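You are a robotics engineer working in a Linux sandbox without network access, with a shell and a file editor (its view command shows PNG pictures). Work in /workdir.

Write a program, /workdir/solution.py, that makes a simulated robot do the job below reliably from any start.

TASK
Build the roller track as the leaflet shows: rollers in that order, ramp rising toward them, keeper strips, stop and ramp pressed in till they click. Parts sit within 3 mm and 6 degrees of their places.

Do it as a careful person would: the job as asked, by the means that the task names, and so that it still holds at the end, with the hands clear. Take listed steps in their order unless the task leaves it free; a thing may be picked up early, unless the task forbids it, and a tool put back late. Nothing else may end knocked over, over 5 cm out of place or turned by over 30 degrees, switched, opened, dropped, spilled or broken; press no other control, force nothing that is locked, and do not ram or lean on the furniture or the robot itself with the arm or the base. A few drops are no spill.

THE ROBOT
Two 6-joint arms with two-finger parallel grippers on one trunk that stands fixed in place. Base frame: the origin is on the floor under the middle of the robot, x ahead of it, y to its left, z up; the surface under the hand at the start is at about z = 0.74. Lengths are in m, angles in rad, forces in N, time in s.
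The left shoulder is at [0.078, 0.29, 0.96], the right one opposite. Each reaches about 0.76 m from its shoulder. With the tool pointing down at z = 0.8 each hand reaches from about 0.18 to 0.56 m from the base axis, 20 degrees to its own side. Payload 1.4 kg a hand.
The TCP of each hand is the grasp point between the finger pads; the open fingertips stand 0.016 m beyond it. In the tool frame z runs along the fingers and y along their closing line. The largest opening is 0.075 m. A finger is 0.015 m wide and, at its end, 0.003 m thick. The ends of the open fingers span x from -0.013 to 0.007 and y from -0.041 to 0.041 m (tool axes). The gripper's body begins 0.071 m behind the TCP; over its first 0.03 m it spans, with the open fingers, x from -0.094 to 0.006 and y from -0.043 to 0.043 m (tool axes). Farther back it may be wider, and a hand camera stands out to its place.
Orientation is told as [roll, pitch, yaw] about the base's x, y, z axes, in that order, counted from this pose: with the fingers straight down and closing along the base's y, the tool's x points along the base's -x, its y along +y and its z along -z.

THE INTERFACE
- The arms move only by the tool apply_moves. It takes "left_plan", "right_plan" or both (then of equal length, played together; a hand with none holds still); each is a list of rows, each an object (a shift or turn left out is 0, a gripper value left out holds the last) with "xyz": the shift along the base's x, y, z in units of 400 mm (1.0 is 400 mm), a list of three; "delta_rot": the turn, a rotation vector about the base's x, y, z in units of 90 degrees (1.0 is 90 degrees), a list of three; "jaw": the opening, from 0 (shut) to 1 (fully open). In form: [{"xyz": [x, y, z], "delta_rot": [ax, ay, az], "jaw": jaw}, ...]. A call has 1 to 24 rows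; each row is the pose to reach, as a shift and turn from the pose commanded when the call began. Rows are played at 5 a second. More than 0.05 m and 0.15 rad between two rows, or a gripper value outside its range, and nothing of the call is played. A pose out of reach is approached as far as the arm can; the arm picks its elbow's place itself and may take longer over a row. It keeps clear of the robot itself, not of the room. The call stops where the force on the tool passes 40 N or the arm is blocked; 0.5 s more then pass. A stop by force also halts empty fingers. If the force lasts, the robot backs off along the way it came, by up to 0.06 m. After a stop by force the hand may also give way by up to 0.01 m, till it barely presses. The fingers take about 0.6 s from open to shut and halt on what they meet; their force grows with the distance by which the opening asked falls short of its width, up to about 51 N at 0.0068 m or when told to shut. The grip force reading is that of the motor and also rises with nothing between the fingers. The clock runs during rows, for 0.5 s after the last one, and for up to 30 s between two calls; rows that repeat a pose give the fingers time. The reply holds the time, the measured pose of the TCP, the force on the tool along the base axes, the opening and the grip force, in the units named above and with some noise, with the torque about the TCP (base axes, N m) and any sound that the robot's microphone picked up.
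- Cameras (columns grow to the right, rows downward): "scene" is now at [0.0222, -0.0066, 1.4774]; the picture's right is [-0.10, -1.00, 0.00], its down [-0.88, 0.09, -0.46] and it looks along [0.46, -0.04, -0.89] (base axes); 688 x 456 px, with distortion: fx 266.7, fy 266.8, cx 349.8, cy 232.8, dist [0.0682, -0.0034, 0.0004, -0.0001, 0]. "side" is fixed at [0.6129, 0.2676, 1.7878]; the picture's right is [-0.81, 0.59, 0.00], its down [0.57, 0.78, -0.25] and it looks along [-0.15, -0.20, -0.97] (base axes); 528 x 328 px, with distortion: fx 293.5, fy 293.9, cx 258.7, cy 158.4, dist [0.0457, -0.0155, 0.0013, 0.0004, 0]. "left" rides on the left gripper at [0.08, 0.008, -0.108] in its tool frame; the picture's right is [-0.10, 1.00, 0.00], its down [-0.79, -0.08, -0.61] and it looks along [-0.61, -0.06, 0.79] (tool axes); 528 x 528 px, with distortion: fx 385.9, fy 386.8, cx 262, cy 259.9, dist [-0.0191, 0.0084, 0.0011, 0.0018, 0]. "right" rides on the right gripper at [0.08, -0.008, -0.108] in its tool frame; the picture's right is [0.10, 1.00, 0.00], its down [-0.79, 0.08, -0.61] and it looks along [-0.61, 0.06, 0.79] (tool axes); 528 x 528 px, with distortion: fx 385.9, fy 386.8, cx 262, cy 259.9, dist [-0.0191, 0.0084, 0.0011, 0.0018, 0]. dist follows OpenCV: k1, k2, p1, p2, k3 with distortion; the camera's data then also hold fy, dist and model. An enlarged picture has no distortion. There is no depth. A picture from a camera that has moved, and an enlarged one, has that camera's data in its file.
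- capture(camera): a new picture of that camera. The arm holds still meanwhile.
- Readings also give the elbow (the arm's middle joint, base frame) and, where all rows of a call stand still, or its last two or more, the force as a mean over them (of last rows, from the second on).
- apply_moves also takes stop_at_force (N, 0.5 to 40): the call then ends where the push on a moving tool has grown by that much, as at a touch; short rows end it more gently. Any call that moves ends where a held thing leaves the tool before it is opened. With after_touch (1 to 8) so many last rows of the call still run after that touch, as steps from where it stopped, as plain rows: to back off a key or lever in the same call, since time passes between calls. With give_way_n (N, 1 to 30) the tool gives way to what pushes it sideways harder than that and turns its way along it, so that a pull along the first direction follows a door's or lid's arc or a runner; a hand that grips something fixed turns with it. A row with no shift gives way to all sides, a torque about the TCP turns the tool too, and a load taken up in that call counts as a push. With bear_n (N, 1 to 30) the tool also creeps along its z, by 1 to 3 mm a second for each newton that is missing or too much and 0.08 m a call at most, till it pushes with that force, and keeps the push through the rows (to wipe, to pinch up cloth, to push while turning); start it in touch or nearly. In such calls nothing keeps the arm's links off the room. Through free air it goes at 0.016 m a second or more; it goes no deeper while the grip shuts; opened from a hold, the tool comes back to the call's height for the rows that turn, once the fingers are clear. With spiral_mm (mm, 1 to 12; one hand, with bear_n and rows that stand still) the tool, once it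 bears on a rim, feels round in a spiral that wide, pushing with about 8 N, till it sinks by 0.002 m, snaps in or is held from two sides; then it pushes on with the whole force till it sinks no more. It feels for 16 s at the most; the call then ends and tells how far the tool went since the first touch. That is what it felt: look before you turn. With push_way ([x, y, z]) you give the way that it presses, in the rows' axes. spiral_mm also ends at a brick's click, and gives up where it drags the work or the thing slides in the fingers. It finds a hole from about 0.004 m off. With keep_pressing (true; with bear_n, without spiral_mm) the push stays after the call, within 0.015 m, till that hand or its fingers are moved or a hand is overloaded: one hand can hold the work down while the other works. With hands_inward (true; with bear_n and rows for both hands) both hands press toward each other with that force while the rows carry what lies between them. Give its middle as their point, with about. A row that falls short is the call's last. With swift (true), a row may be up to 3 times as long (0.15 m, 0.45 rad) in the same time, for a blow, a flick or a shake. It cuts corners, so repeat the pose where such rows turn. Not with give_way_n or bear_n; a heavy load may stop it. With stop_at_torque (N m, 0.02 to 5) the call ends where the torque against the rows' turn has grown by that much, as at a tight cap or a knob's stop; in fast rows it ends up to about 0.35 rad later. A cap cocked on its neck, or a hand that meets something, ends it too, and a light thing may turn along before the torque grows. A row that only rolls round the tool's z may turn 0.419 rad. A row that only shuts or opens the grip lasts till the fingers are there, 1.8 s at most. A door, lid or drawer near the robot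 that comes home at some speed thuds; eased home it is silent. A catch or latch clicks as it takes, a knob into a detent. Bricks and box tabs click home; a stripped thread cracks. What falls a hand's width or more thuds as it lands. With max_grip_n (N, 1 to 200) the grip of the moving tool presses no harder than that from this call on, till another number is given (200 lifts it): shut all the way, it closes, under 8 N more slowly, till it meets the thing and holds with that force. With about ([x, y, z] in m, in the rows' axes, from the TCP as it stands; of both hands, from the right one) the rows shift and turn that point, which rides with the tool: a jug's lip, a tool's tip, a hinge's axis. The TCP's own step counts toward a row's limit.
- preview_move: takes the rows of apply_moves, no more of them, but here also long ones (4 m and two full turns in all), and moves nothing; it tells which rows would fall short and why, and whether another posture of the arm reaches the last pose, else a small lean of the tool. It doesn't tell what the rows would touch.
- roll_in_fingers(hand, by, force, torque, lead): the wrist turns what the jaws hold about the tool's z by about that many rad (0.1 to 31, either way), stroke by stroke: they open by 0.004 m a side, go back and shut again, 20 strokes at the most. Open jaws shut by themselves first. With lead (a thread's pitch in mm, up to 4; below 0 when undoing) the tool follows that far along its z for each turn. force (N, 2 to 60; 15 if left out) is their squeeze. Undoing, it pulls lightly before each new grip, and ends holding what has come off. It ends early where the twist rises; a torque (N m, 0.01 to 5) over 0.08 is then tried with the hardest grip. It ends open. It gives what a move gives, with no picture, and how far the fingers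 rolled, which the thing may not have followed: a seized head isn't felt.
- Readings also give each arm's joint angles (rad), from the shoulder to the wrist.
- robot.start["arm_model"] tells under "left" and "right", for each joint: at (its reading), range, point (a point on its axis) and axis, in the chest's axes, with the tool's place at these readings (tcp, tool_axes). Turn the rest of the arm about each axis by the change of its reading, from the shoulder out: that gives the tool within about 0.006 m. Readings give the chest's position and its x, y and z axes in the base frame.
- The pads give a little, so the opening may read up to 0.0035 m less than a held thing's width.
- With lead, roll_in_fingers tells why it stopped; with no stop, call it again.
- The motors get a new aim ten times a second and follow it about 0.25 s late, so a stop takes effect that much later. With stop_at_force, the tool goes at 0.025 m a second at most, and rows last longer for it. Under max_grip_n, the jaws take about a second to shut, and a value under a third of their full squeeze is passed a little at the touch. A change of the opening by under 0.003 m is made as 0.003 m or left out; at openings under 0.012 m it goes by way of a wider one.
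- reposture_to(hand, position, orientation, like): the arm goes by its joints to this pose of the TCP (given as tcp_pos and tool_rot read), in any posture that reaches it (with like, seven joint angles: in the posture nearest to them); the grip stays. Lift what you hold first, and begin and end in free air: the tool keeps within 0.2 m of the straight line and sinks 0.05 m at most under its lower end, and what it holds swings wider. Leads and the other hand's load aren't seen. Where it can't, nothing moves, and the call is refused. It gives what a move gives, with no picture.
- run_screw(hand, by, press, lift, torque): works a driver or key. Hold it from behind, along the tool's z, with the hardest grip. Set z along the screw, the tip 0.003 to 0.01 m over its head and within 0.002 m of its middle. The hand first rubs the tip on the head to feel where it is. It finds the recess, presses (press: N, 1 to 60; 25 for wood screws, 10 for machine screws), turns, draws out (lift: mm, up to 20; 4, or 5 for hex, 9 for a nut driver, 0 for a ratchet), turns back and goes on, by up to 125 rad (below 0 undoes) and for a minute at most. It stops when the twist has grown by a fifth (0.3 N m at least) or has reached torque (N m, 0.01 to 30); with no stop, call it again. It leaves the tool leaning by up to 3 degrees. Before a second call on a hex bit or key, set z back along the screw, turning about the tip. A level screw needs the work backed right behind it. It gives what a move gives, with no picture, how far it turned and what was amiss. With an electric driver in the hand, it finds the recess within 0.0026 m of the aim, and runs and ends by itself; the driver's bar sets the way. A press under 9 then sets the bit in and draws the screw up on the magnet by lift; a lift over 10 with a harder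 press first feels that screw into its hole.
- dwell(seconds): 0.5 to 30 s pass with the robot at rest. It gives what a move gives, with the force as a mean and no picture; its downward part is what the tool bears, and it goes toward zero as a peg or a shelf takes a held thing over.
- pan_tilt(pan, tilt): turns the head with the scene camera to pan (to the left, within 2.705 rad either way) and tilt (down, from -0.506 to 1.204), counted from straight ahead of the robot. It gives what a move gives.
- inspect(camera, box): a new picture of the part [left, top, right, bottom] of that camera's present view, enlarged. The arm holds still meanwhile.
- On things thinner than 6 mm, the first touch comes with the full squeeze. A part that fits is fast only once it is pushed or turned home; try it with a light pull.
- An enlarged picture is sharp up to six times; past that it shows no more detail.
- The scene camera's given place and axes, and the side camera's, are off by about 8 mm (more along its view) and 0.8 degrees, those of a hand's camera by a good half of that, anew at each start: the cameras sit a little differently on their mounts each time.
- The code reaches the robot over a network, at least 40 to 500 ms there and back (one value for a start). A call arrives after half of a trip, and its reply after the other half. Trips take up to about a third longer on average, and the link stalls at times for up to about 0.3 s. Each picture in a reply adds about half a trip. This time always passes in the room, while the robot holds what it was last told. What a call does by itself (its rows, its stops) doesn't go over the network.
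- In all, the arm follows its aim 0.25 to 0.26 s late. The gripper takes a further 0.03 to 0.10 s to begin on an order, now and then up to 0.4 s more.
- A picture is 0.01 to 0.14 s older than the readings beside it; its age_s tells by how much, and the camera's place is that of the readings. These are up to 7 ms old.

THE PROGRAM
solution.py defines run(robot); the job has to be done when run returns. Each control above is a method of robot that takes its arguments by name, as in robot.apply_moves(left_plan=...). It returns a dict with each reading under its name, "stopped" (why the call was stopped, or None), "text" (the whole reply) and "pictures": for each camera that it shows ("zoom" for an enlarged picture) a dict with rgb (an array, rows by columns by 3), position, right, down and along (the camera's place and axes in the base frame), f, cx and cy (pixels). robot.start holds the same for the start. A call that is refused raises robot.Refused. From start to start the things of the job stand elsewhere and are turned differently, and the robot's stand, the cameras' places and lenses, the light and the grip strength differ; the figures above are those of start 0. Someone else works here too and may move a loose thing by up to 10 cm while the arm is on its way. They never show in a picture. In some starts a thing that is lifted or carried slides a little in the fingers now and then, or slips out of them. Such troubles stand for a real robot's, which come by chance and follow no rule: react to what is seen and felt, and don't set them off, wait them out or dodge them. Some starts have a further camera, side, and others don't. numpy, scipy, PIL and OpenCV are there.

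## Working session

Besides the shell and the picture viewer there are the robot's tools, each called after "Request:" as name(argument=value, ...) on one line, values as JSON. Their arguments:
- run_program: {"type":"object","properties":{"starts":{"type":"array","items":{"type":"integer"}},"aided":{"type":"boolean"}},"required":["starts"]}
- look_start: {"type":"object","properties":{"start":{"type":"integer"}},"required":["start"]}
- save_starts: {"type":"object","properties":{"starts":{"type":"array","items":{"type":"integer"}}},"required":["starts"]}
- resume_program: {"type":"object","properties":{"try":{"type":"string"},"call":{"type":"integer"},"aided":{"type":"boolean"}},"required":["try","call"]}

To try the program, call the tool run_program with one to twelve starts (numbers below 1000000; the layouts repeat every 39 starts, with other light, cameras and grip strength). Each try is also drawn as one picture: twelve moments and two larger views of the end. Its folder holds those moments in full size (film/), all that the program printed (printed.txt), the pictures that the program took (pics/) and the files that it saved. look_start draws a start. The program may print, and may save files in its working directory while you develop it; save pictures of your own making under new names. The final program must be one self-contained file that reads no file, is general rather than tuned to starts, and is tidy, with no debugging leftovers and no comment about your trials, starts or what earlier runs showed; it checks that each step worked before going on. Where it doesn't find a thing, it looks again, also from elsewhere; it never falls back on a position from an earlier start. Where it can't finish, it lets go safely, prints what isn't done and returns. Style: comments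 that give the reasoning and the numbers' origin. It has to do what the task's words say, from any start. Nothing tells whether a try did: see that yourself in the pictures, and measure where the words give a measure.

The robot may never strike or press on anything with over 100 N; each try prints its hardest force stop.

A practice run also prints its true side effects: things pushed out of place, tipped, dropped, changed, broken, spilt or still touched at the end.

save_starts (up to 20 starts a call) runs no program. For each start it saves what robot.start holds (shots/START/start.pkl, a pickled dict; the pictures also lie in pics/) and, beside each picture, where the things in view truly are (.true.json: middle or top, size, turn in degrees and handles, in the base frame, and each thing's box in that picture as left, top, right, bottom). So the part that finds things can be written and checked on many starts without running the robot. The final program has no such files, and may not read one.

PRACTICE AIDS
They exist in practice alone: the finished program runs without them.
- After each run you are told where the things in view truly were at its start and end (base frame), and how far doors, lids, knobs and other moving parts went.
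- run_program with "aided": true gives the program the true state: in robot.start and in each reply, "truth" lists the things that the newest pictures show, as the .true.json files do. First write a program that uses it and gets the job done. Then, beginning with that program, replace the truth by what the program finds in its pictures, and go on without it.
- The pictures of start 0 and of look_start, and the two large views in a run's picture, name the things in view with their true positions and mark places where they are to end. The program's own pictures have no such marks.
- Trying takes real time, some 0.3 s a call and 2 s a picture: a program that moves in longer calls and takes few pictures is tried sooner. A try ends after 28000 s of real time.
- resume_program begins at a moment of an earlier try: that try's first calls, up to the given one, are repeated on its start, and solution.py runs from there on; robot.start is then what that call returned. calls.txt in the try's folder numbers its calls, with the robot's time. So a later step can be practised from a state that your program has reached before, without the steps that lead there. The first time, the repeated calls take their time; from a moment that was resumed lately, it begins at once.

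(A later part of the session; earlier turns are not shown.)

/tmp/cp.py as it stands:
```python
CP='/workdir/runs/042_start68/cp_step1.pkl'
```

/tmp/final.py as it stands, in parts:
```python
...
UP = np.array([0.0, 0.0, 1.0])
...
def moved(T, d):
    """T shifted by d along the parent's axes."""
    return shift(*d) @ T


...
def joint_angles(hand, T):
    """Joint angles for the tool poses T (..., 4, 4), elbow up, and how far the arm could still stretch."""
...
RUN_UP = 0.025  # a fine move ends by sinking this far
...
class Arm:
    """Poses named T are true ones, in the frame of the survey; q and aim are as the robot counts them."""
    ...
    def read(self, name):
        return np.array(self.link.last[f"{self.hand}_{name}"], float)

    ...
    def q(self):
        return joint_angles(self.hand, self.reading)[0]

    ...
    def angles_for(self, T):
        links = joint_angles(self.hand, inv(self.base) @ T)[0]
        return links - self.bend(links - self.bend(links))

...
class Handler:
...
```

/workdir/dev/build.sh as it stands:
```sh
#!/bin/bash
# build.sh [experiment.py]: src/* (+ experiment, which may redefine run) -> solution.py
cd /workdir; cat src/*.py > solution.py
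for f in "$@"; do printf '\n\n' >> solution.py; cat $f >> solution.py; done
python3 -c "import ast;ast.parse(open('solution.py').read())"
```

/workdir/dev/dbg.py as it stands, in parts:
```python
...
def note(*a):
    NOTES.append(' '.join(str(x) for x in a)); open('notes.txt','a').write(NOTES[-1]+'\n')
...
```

View /tmp/m.png

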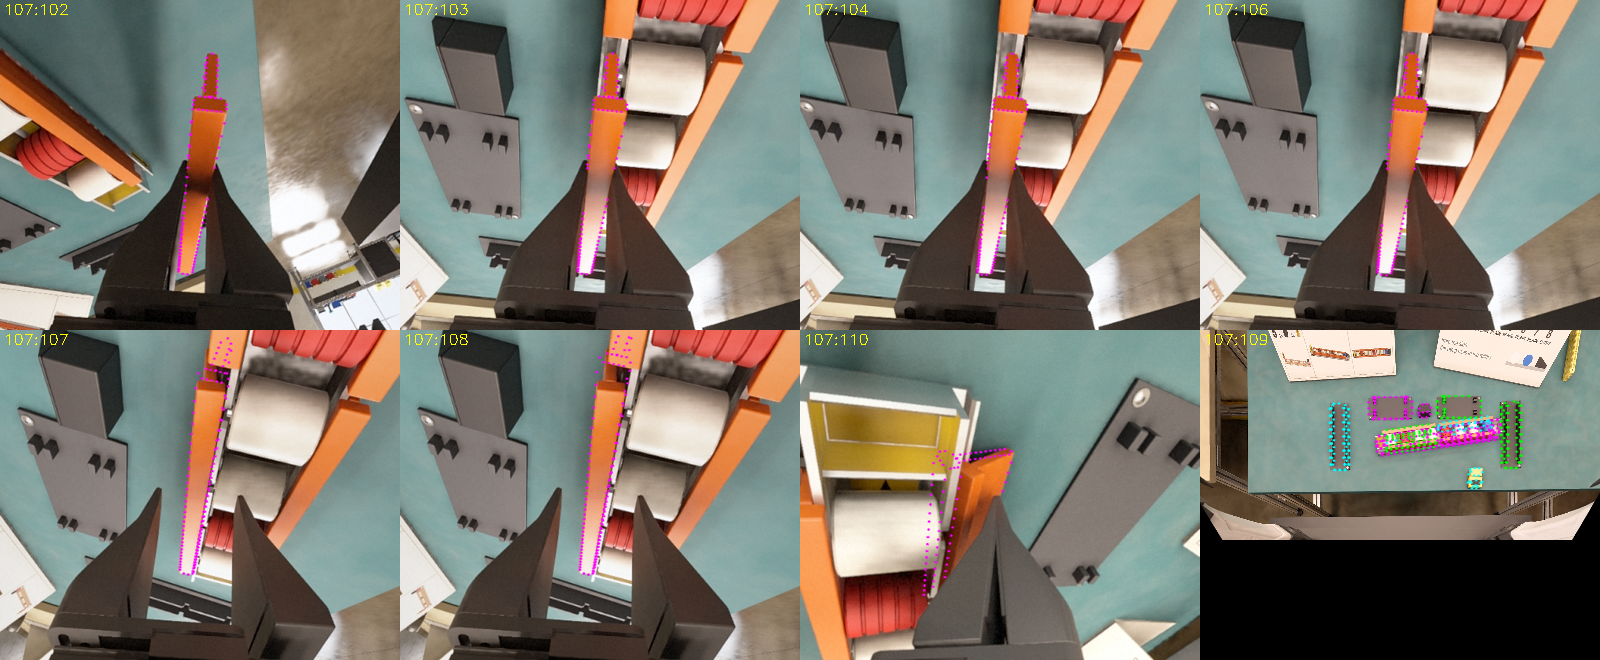

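```bash
cd /workdir && cat src/55_arm.py; cat dev/slides.py dev/walls2.py
```

```text
# ---------------------------------------------------------------- an arm

# The hand cameras as the pictures' data place them on the tool.
MOUNTS = {"left": pose(rot([-0.4963, -0.5476, 1.6021]), [0.08, 0.0077, -0.107]),
          "right": pose(rot([-0.5335, -0.4839, 1.4159]), [0.08, -0.0079, -0.1075])}
# What may be off between readings and truth, as standard deviations: the shoulder's place and
# turn, the joints' zeros, their give under load (rad per N m, about GIVE), the camera's mount.
GIVE = np.array([0, 0.001, 0.002, 0.01, 0.015, 0.005])
ARM_DOUBT = np.r_[np.array([12, 8, 6]) * MM, np.array([0.8, 1.2, 0.8]) * DEG, np.array([0.7, 1.3, 1.3, 3.5, 2, 2.5]) * DEG,
                  0.5 * GIVE + 0.0007, np.array([2.3, 2.3, 5.4]) * MM, [0.45 * DEG] * 3]
LAG = np.array([0.005, 0.012, 0.010, 0.007, 0.007, 0.007])  # rad by which friction holds each joint back
STIFFNESS = np.array([78, 76, 72, 13, 10, 10])  # N m for each rad between aim and reading, from the force readings
RUN_UP = 0.025  # a fine move ends by sinking this far
ROUND_TIP = np.array([[0.02, 0, TIP], [-0.02, 0, TIP], [0, 0.02, TIP], [0, -0.02, TIP]])


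class Trouble(Exception):
    """A step didn't go as planned."""


class Link:
    """The robot, and its newest readings."""

    def __init__(self, robot):
        self.robot, self.last = robot, robot.start
        self.snaps = self.pops = 0  # how many parts were heard going home, and coming out again

    def call(self, control, **arguments):
        try:
            self.last = getattr(self.robot, control)(**arguments)
        except self.robot.Refused as refusal:
            raise Trouble(refusal) from refusal
        heard = " ".join(line for line in self.last["text"].splitlines() if "heard" in line)
        self.snaps += heard.count("snap") + heard.count("click")
        self.pops += heard.count("pop")
        return self.last

    def picture(self, camera):
        return Picture(self.robot.capture(camera=camera)["pictures"][camera])

    def enlarged(self, camera, part):
        return Picture(self.robot.inspect(camera=camera, box=[int(b) for b in part])["pictures"]["zoom"])


class Arm:
    """Poses named T are true ones, in the frame of the survey; q and aim are as the robot counts them."""

    def __init__(self, link, hand):
        self.link, self.hand = link, hand
        self.aim = self.reading
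        self.fault = np.zeros(len(ARM_DOUBT))
        self.doubt = np.diag(ARM_DOUBT ** 2)
        self.lag, self.side, self.runs = LAG.copy(), np.ones(6), 0  # of the approaches at the present place
        self.retreat = None  # while the hand is at the other one: its way out, and the fingers' opening for that
        self.shunned = []  # poses at which something went wrong
        self.adrift = False  # a stop has reset the aim, to a pose that is only roughly known
        self.shoulder = shift(0.06, 0.3 * SIDE[hand], 0.96)
        self.held = self.width = None  # the part in the fingers, and its width there
        self.grip = self.meant = None  # its pose in the tool's frame: as last seen, and as it was meant

    def read(self, name):
        return np.array(self.link.last[f"{self.hand}_{name}"], float)

    @property
    def reading(self):
        roll, pitch, yaw = self.read("tool_rot")
        return pose(rot_z(yaw) @ rot_y(pitch) @ rot_x(roll) @ DOWN, self.read("tcp_pos"))

    @property
    def q(self):
        return joint_angles(self.hand, self.reading)[0]

    @property
    def gap(self):
        return float(self.read("finger_gap"))

    @property
    def base(self):
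        return self.shoulder @ motion(self.fault[:6]) @ inv(self.shoulder)

    @property
    def mount(self):
        return MOUNTS[self.hand] @ motion(self.fault[18:])

    @property
    def T(self):
        return self.tool_at(self.q)

    def bend(self, q):
        """By how much the links' angles differ from the motors'."""
        return self.fault[6:12] + (GIVE + self.fault[12:18]) * gravity_torques(self.hand, q)

    def tool_at(self, q):
        return self.base @ chain(self.hand, q + self.bend(q))[0]

    def angles_for(self, T):
        links = joint_angles(self.hand, inv(self.base) @ T)[0]
        return links - self.bend(links - self.bend(links))

    def leeway(self, T, gap=FULL_GAP):
        """How far (rad) the poses T (..., 4, 4) keep the arm from its joints' ends, from full stretch
        and from the robot's body; 0.1 m counts as 1 rad there."""
        shape, T = T.shape[:-2], T.reshape(-1, 4, 4)
        links, slack = joint_angles(self.hand, inv(self.base) @ T)
        q = links - self.bend(np.array([0, 1.0, 1.0, 0.9, 1.57, 0]))
        straight = np.minimum(q[:, 2], links[:, 2]) - np.arctan2(0.06, 0.245) - WORKING_BEND
        leeway = np.minimum(np.minimum(q - Q_LOW, Q_HIGH - q).min(1), np.where(straight > 0, straight, 4 * (slack - 0.008)))
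        # The body must be clear of the hand where it truly is, and where the robot takes it to be.
        i = np.flatnonzero((T[:, 0, 3] < 0.4) & (leeway > -0.2))
        if len(i):
            rooms = [body_room(self.hand, at, q[i], np.broadcast_to(gap, len(T))[i]) for at in (T[i], tool_poses(self.hand, q[i]))]
            leeway[i] = np.minimum(leeway[i], 10 * (np.minimum(rooms[0] + 0.004, rooms[1]) - 0.003))
        return leeway.reshape(shape)

    def camera_slopes(self, q):
        """The camera's pose, and its small motions (own frame) by each fault and by each joint."""
        T, P, A = chain(self.hand, q + self.bend(q))
        camera = T @ self.mount
        joints = adjoint(inv(camera)) @ np.vstack([np.cross(P, A).T, A.T])
        camera = self.base @ camera
        base = adjoint(inv(camera) @ self.base @ self.shoulder)
        return camera, np.hstack([base, joints, joints * gravity_torques(self.hand, q), np.eye(6)]), joints

    def look(self):
        """A picture of the hand's camera, placed by the arm's model."""
        pic = self.link.picture(self.hand)
        pic.at = self.T @ self.mount
        return pic

    def within_reach(self, T):
        """The pose near T that keeps each joint off its ends; a row out of reach would cut the call short."""
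        return chain(self.hand, np.clip(joint_angles(self.hand, T)[0], Q_LOW + 0.02, Q_HIGH - 0.02))[0]

    def play(self, aims, jaw=None, may_stop=False, **options):
        """Goes through the aims, with rows put in where two lie too far apart for one step."""
        aims, rows = [self.within_reach(T) for T in aims], []
        for a, b in zip([self.aim] + aims, aims):
            far, turn = apart(a, b)
            n = int(max(far / 0.04, turn / 0.13)) + 1
            rows += [self.within_reach(blend(a, b, (i + 1) / n)) for i in range(n)]
        while rows:
            now, rows = rows[:20], rows[20:]
            plan = [{"xyz": list((T - self.aim)[:3, 3] / 0.4),
                     "delta_rot": list(log_rot(T[:3, :3] @ self.aim[:3, :3].T) / (np.pi / 2))} for T in now]
            if jaw is not None:
                for row in plan:
                    row["jaw"] = float(np.clip(jaw / FULL_GAP, 0, 1))
            reply = self.link.call("apply_moves", **{self.hand + "_plan": plan}, **options)
            self.aim = now[-1]
            if reply["stopped"] or "out of reach" in reply["text"]:
                self.aim, self.adrift = self.reading, True
                if not may_stop:
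                    raise Trouble(reply["stopped"] or "a pose is out of reach")
                break
            if self.eased_off():
                note("   eased off")
                self.aim, self.adrift = self.reading, True
                break

    def eased_off(self):
        """An overloaded arm eases off without a word. Neither its pose nor its load then fits the aim."""
        T, points, axes = chain(self.hand, self.q)
        loads = np.cross(axes, T[:3, 3] - points) @ self.read("ft_force") + axes @ self.read("torque")
        unbent = chain(self.hand, self.q - loads / STIFFNESS)[0]
        return min(apart(self.aim, T)[0], apart(self.aim, unbent)[0]) > 0.025 + 0.3 * apart(T, unbent)[0]

    def regain_aim(self):
        """Rows count from the commanded pose, which a stop leaves unknown; this control sets it outright."""
        here = self.reading
        self.link.call("reposture_to", hand=self.hand, position=list(self.read("tcp_pos")),
                       orientation=list(self.read("tool_rot")), like=list(self.read("joint angles")))
        note(" regained", mmdeg(inv(here) @ self.reading))
        self.aim, self.adrift = here, False

    def aim_for(self, T, lead=0.0):
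        return chain(self.hand, self.angles_for(T) + lead)[0]

    def fingers(self, gap, **options):
        self.play([self.aim] * 2, gap, **options)

    def nudge(self, d, steps=1, **options):
        """A straight move from the present aim."""
        self.play([moved(self.aim, np.multiply(d, (i + 1) / steps)) for i in range(steps)], **options)

    def way_to(self, goal, bulge):
        """Poses from here to the goal: the wrist swings round the shoulder, and its joints turn evenly."""
        ends = [inv(self.base) @ T for T in (self.T, goal)]
        wrists = [apply(T, -WRIST_TO_TCP) - self.shoulder[:3, 3] for T in ends]
        a, b = [np.r_[norm(w[:2]), heading(w), w[2], joint_angles(self.hand, T)[0]] for w, T in zip(wrists, ends)]
        n = int(max((apart(*ends)[0] + 2 * bulge) / 0.025, np.abs(b - a).max() / 0.08)) + 1
        way = []
        for t in np.linspace(0, 1, n + 1):
            out, swing, high, *q = a + (b - a) * t
            R, more = chain(self.hand, q)[0][:3, :3], bulge * np.sin(np.pi * t) ** 0.6
            wrist = self.shoulder[:3, 3] + rot_z(swing) @ [out + more, 0, high + more / 2]
            way.append(self.base @ pose(R, wrist + R @ WRIST_TO_TCP))
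        return way

    def travel(self, goal, terrain, clear=0.015, jaw=None):
        """Goes to the goal, no higher than keeps the hand and its load clear of everything."""
        gap = self.gap if jaw is None else jaw
        points = hand_points(max(self.gap, gap))[::2]
        # Reach permitting, there is room for a moving hand to sag by 12 mm, and for its load to swing by 17 degrees.
        sag = np.full(len(points), 0.012)
        if self.held:
            load = apply(self.grip, self.held.kind.skin[::3])
            points, sag = np.vstack([points, load]), np.r_[sag, 0.012 + 0.3 * np.linalg.norm(load, axis=1)]
        ways, clear = [], clear + 0.01 * self.adrift
        for share, bulge in product((1, 0.5, 0), (0, 0.04, 0.08, 0.13)):
            way = self.way_to(goal, bulge)
            lifts = [terrain.shortfall(apply(T, points) - np.outer(share * sag, UP)) + clear for T in way]
            heights = np.array(way)[:, 2, 3] + np.maximum(lifts, 0)
            heights = np.max([np.pad(heights, 2, "edge")[k:k + len(way)] for k in range(5)], axis=0)
            heights = np.minimum(np.maximum.accumulate(heights), np.maximum.accumulate(heights[::-1])[::-1])
            way = [moved(T, (z - T[2, 3]) * UP) for T, z in zip(way, heights)]
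            leeway = self.leeway(np.array(way[1:]), gap)
            cost = np.maximum(0.1 - leeway, 0).sum() + bulge + 1.5 * (1 - share) + 100 * (leeway.min() < -0.15)
            # A load comes no nearer to the mat's edge than it is at the way's ends.
            over = terrain.overhang(np.array(way) @ np.append(load.mean(0), 1)) if self.held else [0]
            over = max(over) - max(over[0], over[-1])
            ways.append((cost + 20 * over, way))
            if leeway.min() > 0.1 and over < 0.01:
                break
        cost, way = min(ways, key=lambda w: w[0])
        if cost > 100:
            raise Trouble("no way within reach")
        # The arm cuts corners, so it rests a row at the top of the lift and before sinking.
        aims = [self.aim_for(T) for T in way[:1] + way + way[-1:] + [goal]]
        self.lag, self.runs = np.clip(0.5 * (self.lag + LAG), 0, 2 * LAG), 0
        self.play(aims[:2])
        self.play(aims[2:], jaw)

    def miss(self, T, points, back=UP):
        """How far the worst of these points of the tool is off; along `back` it matters less."""
        miss = apply(T, points) - apply(self.T, points)
        return float(np.linalg.norm(miss - 0.6 * np.outer(miss @ back, back), axis=1).max())

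    def approach(self, T, back=UP, run=RUN_UP):
        """Friction and play leave each joint on the side it came from. So every joint comes from
        a set side, and the last stretch is straight, against `back`."""
        q, before = self.angles_for(T), self.angles_for(moved(T, run * back))
        side = np.where(q - before < -0.002, -1, 1)
        self.side, self.runs = side, self.runs * (side == self.side).all()
        swing = before - self.side * np.maximum(4 * LAG - np.abs(q - before), 0)
        way = [before, swing, swing, (swing + before) / 2, before]
        way += [self.angles_for(moved(T, d * back)) for d in np.linspace(run, 0, int(run / 0.006) + 1)[1:]] + [q]
        self.play([chain(self.hand, a + self.side * self.lag)[0] for a in way])

    def learn(self, T):
        """Takes in what the last approach missed. The arm lands 0.4 mm off by chance, so the misses are averaged."""
        if self.adrift:
            self.aim, self.adrift = chain(self.hand, self.q + self.side * self.lag)[0], False
        else:
            self.runs += 1
            self.lag = self.lag + self.side * (self.angles_for(T) - self.q) / min(self.runs + 0.4, 4)

    def settle(self, T, within=0.001, points=ROUND_TIP, back=UP, tries=5):
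        """Brings these points of the tool to where they lie with the tool at T."""
        for attempt in range(tries + self.adrift):
            self.approach(T, back)
            done = self.miss(T, points, back) < within * (1 + 0.15 * attempt) and not self.adrift
            self.learn(T)
            if done:
                break
        note("  settle", self.hand, attempt, np.round((T - self.T)[:3, 3] * 1e3, 1), "%.2f" % (apart(T, self.T)[1] / DEG))
        if apart(T, self.T)[0] > 0.018:
            raise Trouble("the hand doesn't get to its place")

    def trace(self, way, **options):
        """Goes on from the first of these poses, which the arm has approached, through the others.
        A joint that turns back has to take up its friction from the other side."""
        q = np.array([self.angles_for(T) for T in way])
        leads = self.side * (self.lag - 1.6 * LAG * (self.side * np.diff(q, axis=0) < 0))
        aims = [chain(self.hand, a)[0] for a in q[1:] + leads]
        self.play(aims + aims[-1:], **options)

    def glide(self, start, end, step=0.006, **options):
        n = int(apart(start, end)[0] / step) + 1
        self.trace([blend(start, end, i / n) for i in range(n + 1)], **options)

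    def bear(self, q, forces):
        """With the fingertips resting on something at the joint angles q, presses with these forces in turn.
        A plain lower aim would push sideways too, since the joints aren't equally soft."""
        T, points, axes = chain(self.hand, q)
        levers = np.cross(axes, apply(T, TIP * UP) - points)
        torques = np.array(forces) @ levers.T
        angles = q + torques * (1 / STIFFNESS + GIVE) + np.clip(torques / STIFFNESS, -LAG, LAG)
        self.play([chain(self.hand, a)[0] for a in [*angles, angles[-1]]], may_stop=True)
# slides.py DIRS: every finished strip insertion: slide errors and outcome
import sys,re,numpy as np
def vec(l,k=0): return np.array([float(x) for x in re.findall(r'\[([^\]]*)\]',l)[k].split()])
rows=[]
for d in sys.argv[1:]:
    L=open(d+'/notes.txt').read().split('\n'); cur=None
    for i,l in enumerate(L):
        if l.startswith('   wall'): cur=dict(slides=[],top=vec(L[i-1]) if 'settle' in L[i-1] else None)
        elif l.startswith('   slide') and cur is not None: cur['slides'].append((int(l.split()[1]),vec(l)))
        elif l.startswith('   level') and cur is not None: cur['level']=vec(l); cur['i']=i
        elif cur is not None and 'level' in cur and (l.startswith(('pressed','TROUBLE'))):
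            S=np.array([v for _,v in cur['slides']]); sit=[x for x in L[cur['i']:i] if x.startswith(' sits')]
            rows.append((S[:,2].max(),d.split('/')[-1],cur['i'],cur['slides'][-1][0],S[-1],cur['level'],l[:22],sit and vec(sit[0],1))); cur=None
print(len(rows),'ok',sum(r[6].startswith('pressed True') for r in rows))
for r in sorted(rows,key=lambda r:-r[0]):
    if r[0]>5.5 or not r[6].startswith('pressed True') or r[3]<=-15: print(*r)
# slot_in attempts: true strip pose relative to the true channel, minus the believed one
exec(open('/workdir/dev/at.py').read())
import os,re
for d in sys.argv[2:]:
    if not os.path.exists(d+'/log.pkl'): continue
    L=pickle.load(open(d+'/log.pkl','rb'))['log']; idx=None; res={}
    lines=open(d+'/notes.txt').read().split('\n'); prevbad=False
    for k,line in enumerate(lines):
        m=re.match(r'   #(\d+) held',line)
        if m: idx=int(m[1]); hl=lines[k-1]
        if line.startswith('   wall'):
            v=[float(x) for x in re.findall(r'-?[\d.]+',line)][:3]
            low=next(l for l in lines[k:] if l.startswith('   low ['))
            w=[float(x) for x in re.findall(r'-?[\d.]+',low)][:3]
            l=L[idx]; st=l['state']; a=[a for a in st['arms'] if a['held'] is not None][0]
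            its=dict(l['items']); C=its.get('channel',st['fixtures'][0][1]); S=inv(C)@its['keeper strip']; H=inv(C)@a['T']
            al,out=np.sign(S[:2,3]); mid=apply(S,KEEPER.middle)
            tr=l['truth']; tc=[t for t in tr if 'channel' in t['name']]; ts=[t for t in tr if 'strip' in t['name'] and 'holder' not in t['name']]
            if not tc or not ts: continue
            tc=tc[0]; ts=min(ts,key=lambda t:norm(np.subtract(t['centre'],apply(C,mid))))
            yaw=tc['yaw']*DEG; yaw+=np.pi*(np.cos(yaw-heading(C[:3,0]))<0)
            p=rot_z(-yaw)@np.subtract(ts['centre'],tc['centre'])+[0,0,0.016]
            dy=(ts['yaw']*DEG-yaw-heading(S[:3,0])+np.pi/2)%np.pi-np.pi/2
            bad=w[2]>5 or abs(w[1])>7
            if sys.argv[1]=='all' or (bad and not prevbad): print(d[-11:].replace('_start',' ').rjust(7),'%3d'%idx,l['hand'][0],'BAD' if bad else '   ','err',np.round((p-mid)*[al,out,1]*1e3,1),'yaw %4.1f'%(dy*al*out/DEG),'tilt',ts['tilt'],'bel %.1f'%(np.arccos(S[2,2])/DEG),'grip %3.0f'%((H[0,3]-S[0,3])*al*1e3),'dir',np.round(H[:3,2]*[al,out,1],2),'gap %.1f'%(a['gap']*1e3),hl.split()[1],v,w)
            prevbad=bad
```

```bash
cd /workdir && cat > dev/t_wall.py <<'E'
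import sys,re,numpy as np
def vec(l,k=0): return np.array([float(x) for x in re.findall(r'\[([^\]]*)\]',l)[k].split()])
rows=[]
for d in sys.argv[1:]:
    L=open(d+'/notes.txt').read().split('\n')
    for i,l in enumerate(L):
        if l.startswith('   wall'):
            rows.append((d.split('/')[-1].replace('_start',':'),i,vec(L[i-1]) if 'settle' in L[i-1] else None,L[i-1].split()[2] if 'settle' in L[i-1] else '',vec(l),vec(l,1),vec(L[i+1]),vec(L[i+1],1),L[i+2].startswith('   slide')))
W=np.array([np.r_[r[4],r[5],r[6],r[7],r[8]] for r in rows])
print(len(W),'attempts; went on',int(W[:,-1].sum()))
for lo,hi in ((-20,-3),(-3,-1),(-1,1),(1,3),(3,5),(5,8),(8,12),(12,40)):
    m=(W[:,2]>=lo)&(W[:,2]<hi)
    if m.any(): print('wall z',lo,hi,'n',m.sum(),'Fz',np.round(np.percentile(W[m,5],[0,25,50,75,100]),1),'went on',int(W[m,-1].sum()))
for r in rows:
    if not r[8] and r[0].startswith('045'): print(*r[:8])
E
python3 dev/t_wall.py runs/04[125]_start*
```

```text
194 attempts; went on 114
wall z -20 -3 n 3 Fz [-0.9 -0.4  0.2  0.2  0.3] went on 3
wall z -3 -1 n 24 Fz [-1.  -0.3  0.1  0.6  2.1] went on 24
wall z -1 1 n 70 Fz [-1.5 -0.7 -0.1  0.3  1.5] went on 60
wall z 1 3 n 18 Fz [-1.1 -0.3  0.   0.3  2.6] went on 13
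wall z 3 5 n 24 Fz [-0.7 -0.1  0.4  0.7  1.7] went on 14
wall z 5 8 n 45 Fz [-1.  -0.2  0.2  0.7  1.3] went on 0
wall z 8 12 n 9 Fz [-1.1 -0.7 -0.3  0.   3.6] went on 0
wall z 12 40 n 1 Fz [2.6 2.6 2.6 2.6 2.6] went on 0
045:101 356 [-0.7 -0.3  1.6] 1 [-1.1  1.2  5.4] [-0.5 -0.3  1.2] [-1.1  1.2 14.4] [-0.5 -0.3  1.2]
045:101 476 [ 1.6 -0.6  2.4] 1 [-0.5  1.6  5.5] [0.5 0.5 0.1] [-0.5  1.6 14.5] [0.5 0.5 0.1]
045:101 483 [1.  1.  0.5] 1 [-1.3  0.9  4.7] [-0.1  0.7  1.4] [-1.6  0.5  7.1] [-0.4  0.3  1.2]
045:101 490 [ 0.1 -0.4  0.9] 1 [-1.9  1.4  5.4] [-2.6  0.6 -0.3] [-1.9  1.4 14.4] [-2.6  0.6 -0.3]
045:107 295 [-0.  -0.1  2. ] 1 [-0.9  3.5  7.7] [ 0.4 -0.3  1.1] [-0.9  3.5 16.7] [ 0.4 -0.3  1.1]
045:107 306 [ 1.3 -0.5  1.6] 0 [-0.8  2.7  6. ] [ 0.3 -0.6  0.2] [-0.8  2.7 15. ] [ 0.3 -0.6  0.2]
045:107 313 [1.  0.9 2. ] 0 [-1.6  1.1  4.3] [-0.7 -0.2 -0.4] [-1.5  1.5 10.9] [ 0.4 -1.1  1.8]
045:107 320 [ 1.  -1.   1.8] 0 [-0.9  2.9  6.3] [0.8 1.1 0.2] [-0.9  2.9 15.3] [0.8 1.1 0.2]
045:107 327 [0.  0.7 2.3] 0 [-1.7  1.   4.5] [ 0.6 -0.7  0.7] [-1.4 -0.6  9.4] [ 0.  -1.2  2.3]
045:107 334 [-0.4  0.2 -1.7] 0 [-1.4  2.1  5.8] [-0.1 -1.   0.2] [-1.4  2.1 14.8] [-0.1 -1.   0.2]
045:107 512 [0.6 0.5 1.4] 1 [1. 3. 7.] [0.7 0.5 0.1] [ 1.  3. 16.] [0.7 0.5 0.1]
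045:107 519 [ 0.7  0.2 -1.4] 1 [1.3 1.7 7. ] [ 0.8  0.3 -0.6] [ 1.3  1.7 16. ] [ 0.8  0.3 -0.6]
045:107 526 [ 0.7 -0.7 -0.1] 0 [1.2 1.9 5.7] [ 1.3  0.9 -0.1] [ 1.2  1.9 14.7] [ 1.3  0.9 -0.1]
045:112 449 [ 0.9 -0.6  4.1] 1 [-1.3  1.7  5.8] [-1.6 -0.2  1. ] [-1.3  1.7 14.8] [-1.6 -0.2  1. ]
045:112 456 [ 1.9 -0.9  2. ] 1 [-1.3  2.3  7.2] [ 0.4 -0.1  1.3] [-1.3  2.3 16.2] [ 0.4 -0.1  1.3]
045:112 463 [ 1.1 -0.1  4.4] 1 [-0.1  1.9  4.3] [-0.5 -0.5  0.5] [-0.6  3.1 10.6] [-0.3 -0.8  2.5]
045:112 470 [ 1.  -0.8  1.5] 2 [-1.2  3.1  6. ] [-0.5  0.1  0.1] [-1.2  3.1 15. ] [-0.5  0.1  0.1]
045:112 477 [2.  0.1 2. ] 2 [-0.3 -0.3  4.2] [-1.2  0.3  0.5] [1.  0.  8.3] [-1.8 -0.7  1.2]
045:114 408 [0.6 0.3 2.5] 0 [-1.2  1.7  5.7] [-1.2 -0.5  0.7] [-1.2  1.7 14.7] [-1.2 -0.5  0.7]
045:114 419 [ 0.5 -0.5 -1.1] 0 [-0.8  1.5  6. ] [-0.4 -1.  -0.2] [-0.8  1.5 15. ] [-0.4 -1.  -0.2]
045:114 426 [ 0.8 -0.8  0.9] 0 [-1.   1.6  5.4] [ 0.4 -1.1 -0.3] [-1.   1.6 14.4] [ 0.4 -1.1 -0.3]
045:114 446 [ 0.6 -0.3  1.6] 0 [-0.4  2.4  6.3] [ 0.7 -0.3  0.7] [-0.4  2.4 15.3] [ 0.7 -0.3  0.7]
045:114 577 [2.3 0.1 2.1] 1 [0.3 1.4 5.9] [-0.9  0.1  0.7] [ 0.3  1.4 14.9] [-0.9  0.1  0.7]
045:114 584 [-0.3  1.3  1.4] 0 [0.5 1.3 5.5] [-0.4 -0.6  0.6] [ 0.5  1.3 14.5] [-0.4 -0.6  0.6]
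045:71 407 [-0.6  0.1  1. ] 1 [0.  2.  6.4] [-0.8  0.8  0.8] [ 0.   2.  15.4] [-0.8  0.8  0.8]
045:79 290 [-0.9  1.2 -0. ] 0 [-0.9  2.8  5.1] [ 0.1  0.1 -0.4] [-0.9  2.8 14.1] [ 0.1  0.1 -0.4]
045:85 534 [ 0.2 -0.7  0.2] 1 [1.4 1.4 6.7] [-0.2  0.8 -1. ] [ 1.4  1.4 15.7] [-0.2  0.8 -1. ]
045:85 541 [0.8 0.  2.9] 1 [0.2 1.7 6.4] [0.5 0.1 0.1] [ 0.2  1.7 15.4] [0.5 0.1 0.1]
045:85 548 [0.6 0.  2.6] 1 [1.1 1.4 6.6] [ 0.  -0.2 -0.2] [ 1.1  1.4 15.6] [ 0.  -0.2 -0.2]
045:85 625 [ 0.8 -0.2  2.9] 2 [0.4 1.3 3.5] [ 0.3 -0.3 -0.7] [0.2 1.3 7.6] [-1.   0.8  0.4]
045:85 632 [ 0.8 -0.6  3.7] 1 [0.2 4.6 8.7] [-3.5  1.1 -0.5] [ 0.2  4.6 17.7] [-3.5  1.1 -0.5]
045:85 639 [0.5 0.  3.8] 1 [0.2 1.5 0.9] [ 1.4  0.  -0.3] [-0.2  2.3  7. ] [ 0.5 -0.1 -0.5]
045:85 646 [ 1.1 -0.3  2.7] 1 [-0.3  4.3  8.2] [-2.7  1.7 -0.2] [-0.3  4.3 17.2] [-2.7  1.7 -0.2]
045:87 394 [1.3 0.1 1.8] 1 [-0.1  2.5  5.1] [-0.1 -0.1  0.3] [-0.1  2.5 14.1] [-0.1 -0.1  0.3]
045:87 401 [ 0.3 -1.   3.2] 1 [-0.2  3.   5.3] [-0.5 -0.6 -0.3] [-0.2  3.  14.3] [-0.5 -0.6 -0.3]
045:87 408 [1.7 0.5 1.4] 1 [0.1 1.5 5.8] [-0.8  0.3  0.1] [ 0.1  1.5 14.8] [-0.8  0.3  0.1]
045:87 415 [ 1.9 -0.2  2.7] 0 [-0.3 -0.4  0.4] [-0.8 -0.5  1.4] [-1.1  0.2  8.1] [-0.8 -1.   4.5]
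045:87 422 [ 0.3 -0.   1. ] 1 [-0.6  2.3  5.9] [-0.8 -0.8  0.2] [-0.6  2.3 14.9] [-0.8 -0.8  0.2]
045:87 429 [0.3 0.8 1.9] 0 [ 2.9 -0.6 -0.7] [ 0.6 -0.8  1.4] [-0.4  0.1  7.1] [-2.2 -1.1  3.5]
045:87 458 [ 0.  -0.3  0.1] 1 [-1.  2.  5.] [0.2 0.4 0.4] [-1.  2. 14.] [0.2 0.4 0.4]
045:87 465 [ 0.4 -0.2  3.8] 0 [-0.7  2.4  5.5] [-0.1  0.1  0.4] [-0.7  2.4 14.5] [-0.1  0.1  0.4]
045:87 472 [0.5 0.1 1.5] 1 [0.3 1.4 4.3] [ 0.9 -0.8  0.4] [ 0.6  1.1 11. ] [2.3 0.2 3.8]
045:87 479 [-0.  -0.8  0. ] 1 [-0.5  1.2  5.7] [-0.3 -0.1 -0.3] [-0.5  1.2 14.7] [-0.3 -0.1 -0.3]
045:87 486 [ 1.3 -0.1  2.8] 1 [-0.2  0.9  4.9] [ 0.5 -0.7 -0.1] [ 0.   0.7 10.8] [-0.1 -0.7  3.5]
045:87 493 [-0.9  0.3 -1. ] 1 [-0.3  1.7  5.7] [0.  0.8 0.2] [-0.3  1.7 14.7] [0.  0.8 0.2]
045:90 321 [ 0.3 -0.9  2.2] 1 [-1.5  3.5  6.9] [0.3 0.  0.6] [-1.5  3.5 15.9] [0.3 0.  0.6]
045:90 328 [1.4 0.2 2.4] 0 [-1.6  2.6  7.1] [0.6 0.2 1.1] [-1.6  2.6 16.1] [0.6 0.2 1.1]
045:90 335 [0.3 0.5 2.6] 1 [-0.8  1.9  8.3] [ 0.3 -0.3  0.5] [-0.8  1.9 17.3] [ 0.3 -0.3  0.5]
045:90 342 [ 0.5 -0.4  4. ] 0 [-2.   0.2  5.7] [-0.4  0.   0.5] [-2.   0.2 14.7] [-0.4  0.   0.5]
045:90 349 [0.4 0.1 0.7] 1 [-0.2  2.7  5.7] [-0.5 -0.4  0. ] [-0.2  2.7 14.7] [-0.5 -0.4  0. ]
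045:90 374 [ 0.2 -0.6  2.5] 1 [-0.2  4.3  6.6] [-0.2 -0.3  0.2] [-0.2  4.3 15.6] [-0.2 -0.3  0.2]
045:90 381 [-0.9 -1.   1.2] 0 [1.9 0.4 2.4] [2.  0.8 0.2] [0.8 1.5 7.2] [-0.7  0.3  1.1]
045:90 388 [ 0.6  1.2 -0.6] 1 [-0.5  1.2  5.3] [ 1.7 -0.1  1.1] [-0.5  1.2 14.3] [ 1.7 -0.1  1.1]
045:90 395 [0.6 0.7 3.8] 0 [0.1 0.3 4.1] [ 0.5 -0.5  0.1] [-0.8  1.6  8.9] [0.2 0.1 0.5]
045:90 402 [1.1 0.5 2.1] 0 [-1.8  3.3  7. ] [-1.1 -0.8 -0.2] [-1.8  3.3 16. ] [-1.1 -0.8 -0.2]
045:90 409 [0.6 0.7 2. ] 1 [-0.6  1.7  5.7] [-0.2 -1.   0.7] [-0.6  1.7 14.7] [-0.2 -1.   0.7]
045:90 451 [ 0.2 -0.8 -0.4] 1 [-1.2  4.1  9. ] [-2.1 -1.3 -0.7] [-1.2  4.1 18. ] [-2.1 -1.3 -0.7]
045:90 471 [-0.4 -0.6  0.1] 0 [-1.   3.4  9.3] [-2.7 -0.6 -0.7] [-1.   3.4 18.3] [-2.7 -0.6 -0.7]
045:90 499 [0.1 0.2 1.4] 1 [-1.3  5.   8.7] [-2.2 -1.  -1.1] [-1.3  5.  17.7] [-2.2 -1.  -1.1]
045:90 545 [-0.8 -0.4 -0.5] 0 [-0.1  3.   8.4] [-0.1 -0.2  0. ] [-0.1  3.  17.4] [-0.1 -0.2  0. ]
045:90 552 [1.1 0.6 1.3] 0 [-2.   1.8  7.2] [ 0.6  1.  -0.3] [-2.   1.8 16.2] [ 0.6  1.  -0.3]
045:90 559 [ 1.6 -1.3  0.8] 1 [-1.6  0.7  5.6] [ 0.4 -0.8  0.6] [-1.6  0.7 14.6] [ 0.4 -0.8  0.6]
045:90 579 [1.  0.8 2. ] 0 [-2.   1.1  4.1] [-0.4 -0.4  1.7] [-4.9  3.3 10.2] [-1.1 -0.7  2.1]
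045:90 586 [-0.5  0.1  3.2] 0 [-0.8  1.8  6.8] [-1.5 -0.6 -0.7] [-0.8  1.8 15.8] [-1.5 -0.6 -0.7]
```

```bash
cd /workdir && cat dev/res.sh; cat dev/x_res.py 2>/dev/null; grep CHECKPOINT runs/045_start90/notes.txt runs/045_start87/notes.txt runs/045_start107/notes.txt; sed -n 300,330p runs/045_start90/notes.txt | cut -c1-150; cat src/15_arm.py
```

```text
#!/bin/bash
# res.sh runs/NNN_startS tag : build a resume program
cd /workdir; echo "CP='/workdir/$1/cp_$2.pkl'" > /tmp/cp.py; dev/build.sh dev/dbg.py /tmp/cp.py dev/x_res.py; grep "CHECKPOINT $2" $1/notes.txt
def run(robot):
    t0=time.time(); job=Job(robot); job.bench=restore(robot,CP); job.handler=Handler(job.bench)
    try: job.work(); job.leave(); print([k.name for k,_ in job.undone()])
    except Exception: note(traceback.format_exc()); print('CRASH')
    finally: print('troubles',sum(n.startswith('TROUBLE') for n in NOTES),'real %.0f cpu %.0f'%(time.time()-t0,time.process_time())); dump()
runs/045_start90/notes.txt:CHECKPOINT cal call 132 t 268.6
runs/045_start90/notes.txt:CHECKPOINT step0 call 224 t 460.5
runs/045_start90/notes.txt:CHECKPOINT step1 call 375 t 790.4
runs/045_start90/notes.txt:CHECKPOINT step2 call 972 t 2130.0
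runs/045_start90/notes.txt:CHECKPOINT step3 call 1084 t 2374.0
runs/045_start90/notes.txt:CHECKPOINT step4 call 1162 t 2550.7
runs/045_start87/notes.txt:CHECKPOINT cal call 123 t 210.2
runs/045_start87/notes.txt:CHECKPOINT step0 call 206 t 357.5
runs/045_start87/notes.txt:CHECKPOINT step1 call 367 t 657.7
runs/045_start87/notes.txt:CHECKPOINT step2 call 839 t 1575.0
runs/045_start87/notes.txt:CHECKPOINT step3 call 926 t 1736.6
runs/045_start87/notes.txt:CHECKPOINT step4 call 998 t 1868.4
runs/045_start107/notes.txt:CHECKPOINT cal call 123 t 250.6
runs/045_start107/notes.txt:CHECKPOINT step0 call 225 t 463.4
runs/045_start107/notes.txt:CHECKPOINT step1 call 385 t 802.5
  settle left 0 [ 0.3 -0.1 -0.2] 0.21
   touch [-0.1 -0.5 -0.4] [ 2.6 -0.3  5.7]
   press 11 [ 0.6  1.7 -2.3] [-1.   1.8 12.9]
   press 18 [ 0.9  2.5 -3.3] [-0.6 -0.2 20.2]
   >> 420 apply_moves heard: snap
   press 25 [ 0.6  3.2 -5.8] [-1.1  0.6 27.3]
pressed True -0.4 [([0.481, 0.146, 0.762], -93.0, 0)]
pick keeper strip right cost 6.0 [ 0.599 -0.053  0.764] w13 tip[52  0 32] dir[-0.34  0.   -0.94] lean10
  settle right 0 [0.7 0.7 2.9] 0.37
 loose keeper strip [0.72 0.22 0.72] 0.72 [ 0.5 -0.2  0.2] [ 0.3  1.2 -1.1] up 89.4
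   #68 loose call 430
  settle right 1 [-0.1 -0.5 -1.5] 0.19
 down [0.3 0.6 1.3] [ 0.4 -0.3  1.6] open 34
 gap 12.8 of 13.2 force 59
 held 0.66 gap 12.2 [-0.2  0.1  1.2 -0.9  6.7  1.5]
   #69 held call 437
next goal cost 1.2 [ 0.534 -0.064  0.748]
  settle right 1 [0.4 0.8 0.1] 0.22
 held 0.64 gap 11.9 [-0.  -0.1 -0.2  1.   0.9 -1. ]
   #70 held call 442
 channel 0.77 [ 0.3  1.5 -0.1 -0.1  0.2 -0.1]
  settle right 1 [ 0.3 -0.9  2.2] 0.32
   wall [-1.5  3.5  6.9] [0.3 0.  0.6]
   low [-1.5  3.5 15.9] [0.3 0.  0.6]
  settle right 1 [0.5 0.6 0.6] 0.24
 held 0.71 gap 11.9 [ 0.1 -0.  -0.2 -0.1 -0.  -0.1]
   #71 held call 449
 channel 0.83 [-0.1 -0.1  0.2 -0.1  0.  -0.1]
  settle right 0 [1.4 0.2 2.4] 0.55
   wall [-1.6  2.6  7.1] [0.6 0.2 1.1]
   low [-1.6  2.6 16.1] [0.6 0.2 1.1]

# ---------------------------------------------------------------- the arm's geometry

# Ranges, and the joints' places at zero angles (from robot.start["arm_model"]; the same for both
# arms but mirrored).
Q_LOW = np.array([-2.583, -1.535, 0.035, -1.535, 0.035, -2.059])
Q_HIGH = np.array([3.019, 2.059, 3.054, 1.535, 3.106, 2.059])
UPPER_ARM, FOREARM, WRIST_LINK = 0.264, float(np.hypot(0.06, 0.245)), 0.074
WRIST_TO_TCP = np.array([0.044, 0.0, 0.1663])  # tool axes
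LEAST_BEND = 0.12  # the elbow is never straightened further; that costs 1 mm of reach
WORKING_BEND = 0.38  # with the elbow straighter than this the readings stray by up to a centimetre


def chain(hand, q):
    """Tool pose, and a point on and the direction of each joint's axis, at joint angles q."""
    s = SIDE[hand]
    points = np.array([[0.06, 0.3 * s, 0.96], [0.08, 0.3 * s, 0.96], [0.08, 0.3 * s, 1.224],
                       [0.02, 0.3 * s, 1.469], [0.02, 0.3 * s, 1.543], [0.02, 0.3 * s, 1.543]])
    axes = np.array([[0, 0, -s], [0, 1, 0], [0, 1, 0], [0, 1, 0], [-s, 0, 0], [0, 1, 0]], float)
    T = np.eye(4)
    for i in range(6):
        R = rot(axes[i] * q[i])
        T = T @ pose(R, points[i] - R @ points[i])
        points[i], axes[i] = apply(T, points[i]), T[:3, :3] @ axes[i]
    return T @ pose([[1, 0, 0], [0, 0, -s], [0, s, 0]], [0.064, 0.1337 * s, 1.543]), points, axes


def joint_angles(hand, T):
    """Joint angles for the tool poses T (..., 4, 4), elbow up, and how far the arm could still stretch."""
    s = SIDE[hand]
    R = T[..., :3, :3]
    W = T[..., :3, 3] - R @ WRIST_TO_TCP - [0.06, 0.3 * s, 0.96]
    swing = np.arctan2(W[..., 1], W[..., 0])
    c, n = np.cos(swing)[..., None], np.sin(swing)[..., None]
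    outward, sideways, upward = c * R[..., 0, :] + n * R[..., 1, :], c * R[..., 1, :] - n * R[..., 0, :], R[..., 2, :]
    q5 = np.arccos(np.clip(-s * sideways[..., 2], -1, 1))
    pitch = np.arctan2(outward[..., 2], upward[..., 2]) % (2 * np.pi)
    out = np.hypot(W[..., 0], W[..., 1]) - 0.02 - WRIST_LINK * np.sin(pitch)
    high = W[..., 2] - WRIST_LINK * np.cos(pitch)
    span = np.hypot(out, high)
    bend = np.arccos(np.clip((span ** 2 - UPPER_ARM ** 2 - FOREARM ** 2) / (2 * UPPER_ARM * FOREARM), -1, np.cos(LEAST_BEND)))
    q2 = np.arctan2(out, high) - np.arctan2(FOREARM * np.sin(bend), UPPER_ARM + FOREARM * np.cos(bend))
    q3 = bend + np.arctan2(0.06, 0.245)
    across = np.cos(pitch)[..., None] * outward - np.sin(pitch)[..., None] * upward
    q6 = s * np.arctan2(across[..., 1], across[..., 0])
    return np.stack([-s * swing, q2, q3, pitch - q2 - q3, q5, q6], -1), UPPER_ARM + FOREARM - MM - span


def tool_poses(hand, q):
    """The tool poses for many sets of joint angles q (..., 6)."""
    s, flat = SIDE[hand], q.reshape(-1, 6)
    leans = np.cumsum(flat[:, 1:4], axis=1) - [0, np.arctan2(0.06, 0.245), 0]
    out, high = 0.02 + np.sin(leans) @ (UPPER_ARM, FOREARM, WRIST_LINK), np.cos(leans) @ (UPPER_ARM, FOREARM, WRIST_LINK)
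    T = np.tile(np.eye(4), (len(flat), 1, 1))
    T[:, :3, :3] = (Rotation.from_euler("ZYX", np.c_[-s * flat[:, 0], leans[:, 2], -s * flat[:, 4]]).as_matrix()
                    @ Rotation.from_rotvec(np.outer(flat[:, 5], [0, 1, 0])).as_matrix() @ [[1, 0, 0], [0, 0, -s], [0, s, 0]])
    T[:, :3, 3] = np.c_[0.06 + out * np.cos(flat[:, 0]), s * (0.3 - out * np.sin(flat[:, 0])), 0.96 + high] + T[:, :3, :3] @ WRIST_TO_TCP
    return T.reshape(q.shape[:-1] + (4, 4))


CAMERA = np.array([90, 0, -120]) * MM  # the middle of its housing, in tool axes
# The shut hand as balls (tool axes: x, y, z, radius; and the side on which each moves as the fingers open):
# fingertips, the fingers' roots, the body's corners, camera and wrist.
HAND_BALLS = np.array([(x, side * y, z, radius, side * opens) for side in (1, -1) for x, y, z, radius, opens in (
    (0, 0, 10, 7, 1), (0, 12, -55, 12, 1), (-45, 12, -50, 12, 1), (-85, 12, -55, 13, 1), (0, 32, -78, 13, 0), (-85, 32, -78, 13, 0))]
    + [(*CAMERA / MM, 28, 0), (-44, 0, -166, 40, 0)]) * [MM, MM, MM, MM, 0.5]
DECK = np.array([0.163, 0.47, 0.865])  # the robot refuses to move a hand in here: x, y and z of the corner


def body_room(hand, T, q, gap):
    """How far hands at the poses T (joint angles q) stay from the deck, the head's post and the own upper arm."""
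    balls = HAND_BALLS[:, :3] + np.multiply.outer(gap, np.outer(HAND_BALLS[:, 4], [0, 1, 0]))
    P = balls @ np.swapaxes(T[..., :3, :3], -1, -2) + T[..., None, :3, 3]
    swing, lean = -SIDE[hand] * q[..., :1], q[..., 1:2]
    outward = np.stack([np.cos(swing), np.sin(swing), 0 * swing], -1)
    along = outward * np.sin(lean)[..., None] + UP * np.cos(lean)[..., None]
    off = P - [0.06, 0.3 * SIDE[hand], 0.96] - 0.02 * outward
    off -= along * np.clip((off * along).sum(-1, keepdims=True), -0.03, UPPER_ARM)
    room = np.min([np.linalg.norm(off, axis=-1) - 0.045, np.hypot(P[..., 0], P[..., 1]) - 0.06,
                   np.max([P[..., 0] - DECK[0], np.abs(P[..., 1]) - DECK[1], P[..., 2] - DECK[2]], axis=0)], axis=0)
    return (room - HAND_BALLS[:, 3]).min(-1)


def gravity_torques(hand, q):
    """The joints' loads (N m) under guessed link masses; only their trend with posture matters."""
    T, P, A = chain(hand, q)
    masses = np.array([0, 1.2, 1.0, 0.4, 0.35, 0.8])
    centres = np.vstack([P[0], (P[1:4] + P[2:5]) / 2, P[4], apply(T, [-0.03, 0, -0.09])])
    return np.array([np.cross(masses[i:] @ (centres[i:] - P[i]), -9.81 * UP) @ A[i] for i in range(6)])
```

```bash
cd /workdir && cat > dev/x_jlog.py <<'E'
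JON=[False]; JN=[0]
def mr(v): return np.round(np.array(v)*1e3).astype(int)
_trace,_approach,_slot=Arm.trace,Arm.approach,Handler.slot_in
def jnote(a,what,T,q0):
    if JON[0]: note('      J',what,'move',mr(a.angles_for(T)-q0),'miss',mr(a.angles_for(T)-a.q),'aim-q',mr(joint_angles(a.hand,a.aim)[0]-a.q),'side*lag',mr(a.side*a.lag),'q3 %.2f'%a.q[2],a.read('ft_force'))
def trace(a,way,**k):
    q0=a.q; _trace(a,way,**k); jnote(a,'trace',way[-1],q0)
    if JON[0]: q=np.array([a.angles_for(T) for T in way]); note('        steps j2',mr(np.diff(q[:,1])),'j3',mr(np.diff(q[:,2])),'j4',mr(np.diff(q[:,3])))
def approach(a,T,back=UP,run=RUN_UP):
    _approach(a,T,back,run); jnote(a,'approach',T,a.angles_for(moved(T,run*back)))
class Done(BaseException): pass
def slot(h,*a):
    JON[0]=True; r=_slot(h,*a); JON[0]=False; JN[0]+=1
    if JN[0]>=JMAX: raise Done
    return r
Arm.trace,Arm.approach,Handler.slot_in=trace,approach,slot
_res=run
def run(robot):
    with suppress(Done): _res(robot)
E
cat > dev/resj.sh <<'E'
#!/bin/bash
cd /workdir; echo "CP='/workdir/$1/cp_$2.pkl'; JMAX=$3" > /tmp/cp.py; dev/build.sh dev/dbg.py /tmp/cp.py dev/x_res.py dev/x_jlog.py; grep "CHECKPOINT $2" $1/notes.txt
E
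chmod +x dev/resj.sh; dev/resj.sh runs/045_start90 step1 5
```

```text
CHECKPOINT step1 call 375 t 790.4
```

Request:
resume_program(try="045_start90", call=375, aided=true)

```text
start 90: the program ran to its end; ended at 1013 s after 93 calls; force stops 0; side effects: rt keeper3 is still touched; picture: runs/046_start90/film.png
truly, at the start (base frame, m): track channel middle [0.503, 0.041, 0.756], turned 87.0 degrees; plain roller middle [0.406, 0.385, 0.763], turned 0.0 degrees; brake roller middle [0.472, -0.285, 0.763], turned 0.0 degrees; plain roller middle [0.537, 0.385, 0.763], turned 0.0 degrees; plain roller middle [0.604, 0.385, 0.763], turned 0.0 degrees; brake roller middle [0.603, -0.285, 0.763], turned 0.0 degrees; plain roller middle [0.537, -0.285, 0.763], turned 0.0 degrees; plain roller middle [0.405, -0.285, 0.763], turned 0.0 degrees; entry roller middle [0.471, 0.385, 0.763], turned 0.0 degrees; keeper strip middle [0.591, 0.185, 0.763], turned -90.0 degrees; keeper strip middle [0.639, 0.185, 0.763], turned -90.0 degrees; keeper strip middle [0.593, -0.052, 0.764], turned -84.0 degrees; keeper strip middle [0.358, -0.089, 0.745], turned -79.0 degrees; carton stop middle [0.698, -0.011, 0.751], turned 25.0 degrees; entry ramp middle [0.373, 0.074, 0.755], turned 50.0 degrees
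truly, at the end (base frame, m): track channel middle [0.503, 0.041, 0.756], turned 87.0 degrees; plain roller middle [0.508, 0.118, 0.765], turned -93.0 degrees; brake roller middle [0.496, -0.088, 0.765], turned 87.0 degrees; plain roller middle [0.51, 0.171, 0.765], turned 87.0 degrees; plain roller middle [0.502, 0.015, 0.765], turned -93.0 degrees; brake roller middle [0.505, 0.067, 0.765], turned 87.0 degrees; plain roller middle [0.499, -0.037, 0.765], turned 86.0 degrees; plain roller middle [0.494, -0.141, 0.765], turned 87.0 degrees; entry roller middle [0.513, 0.222, 0.765], turned 87.0 degrees; keeper strip middle [0.481, 0.146, 0.762], turned -93.0 degrees; keeper strip middle [0.639, 0.185, 0.763], turned -90.0 degrees; keeper strip middle [0.537, -0.074, 0.811], turned -92.0 degrees; keeper strip middle [0.358, -0.089, 0.745], turned -79.0 degrees; carton stop middle [0.698, -0.011, 0.751], turned 25.0 degrees; entry ramp middle [0.373, 0.074, 0.755], turned 50.0 degrees; track layout card middle [0.872, -0.179, 0.873], turned -94.0 degrees
troubles 0 real 132 cpu 27
```

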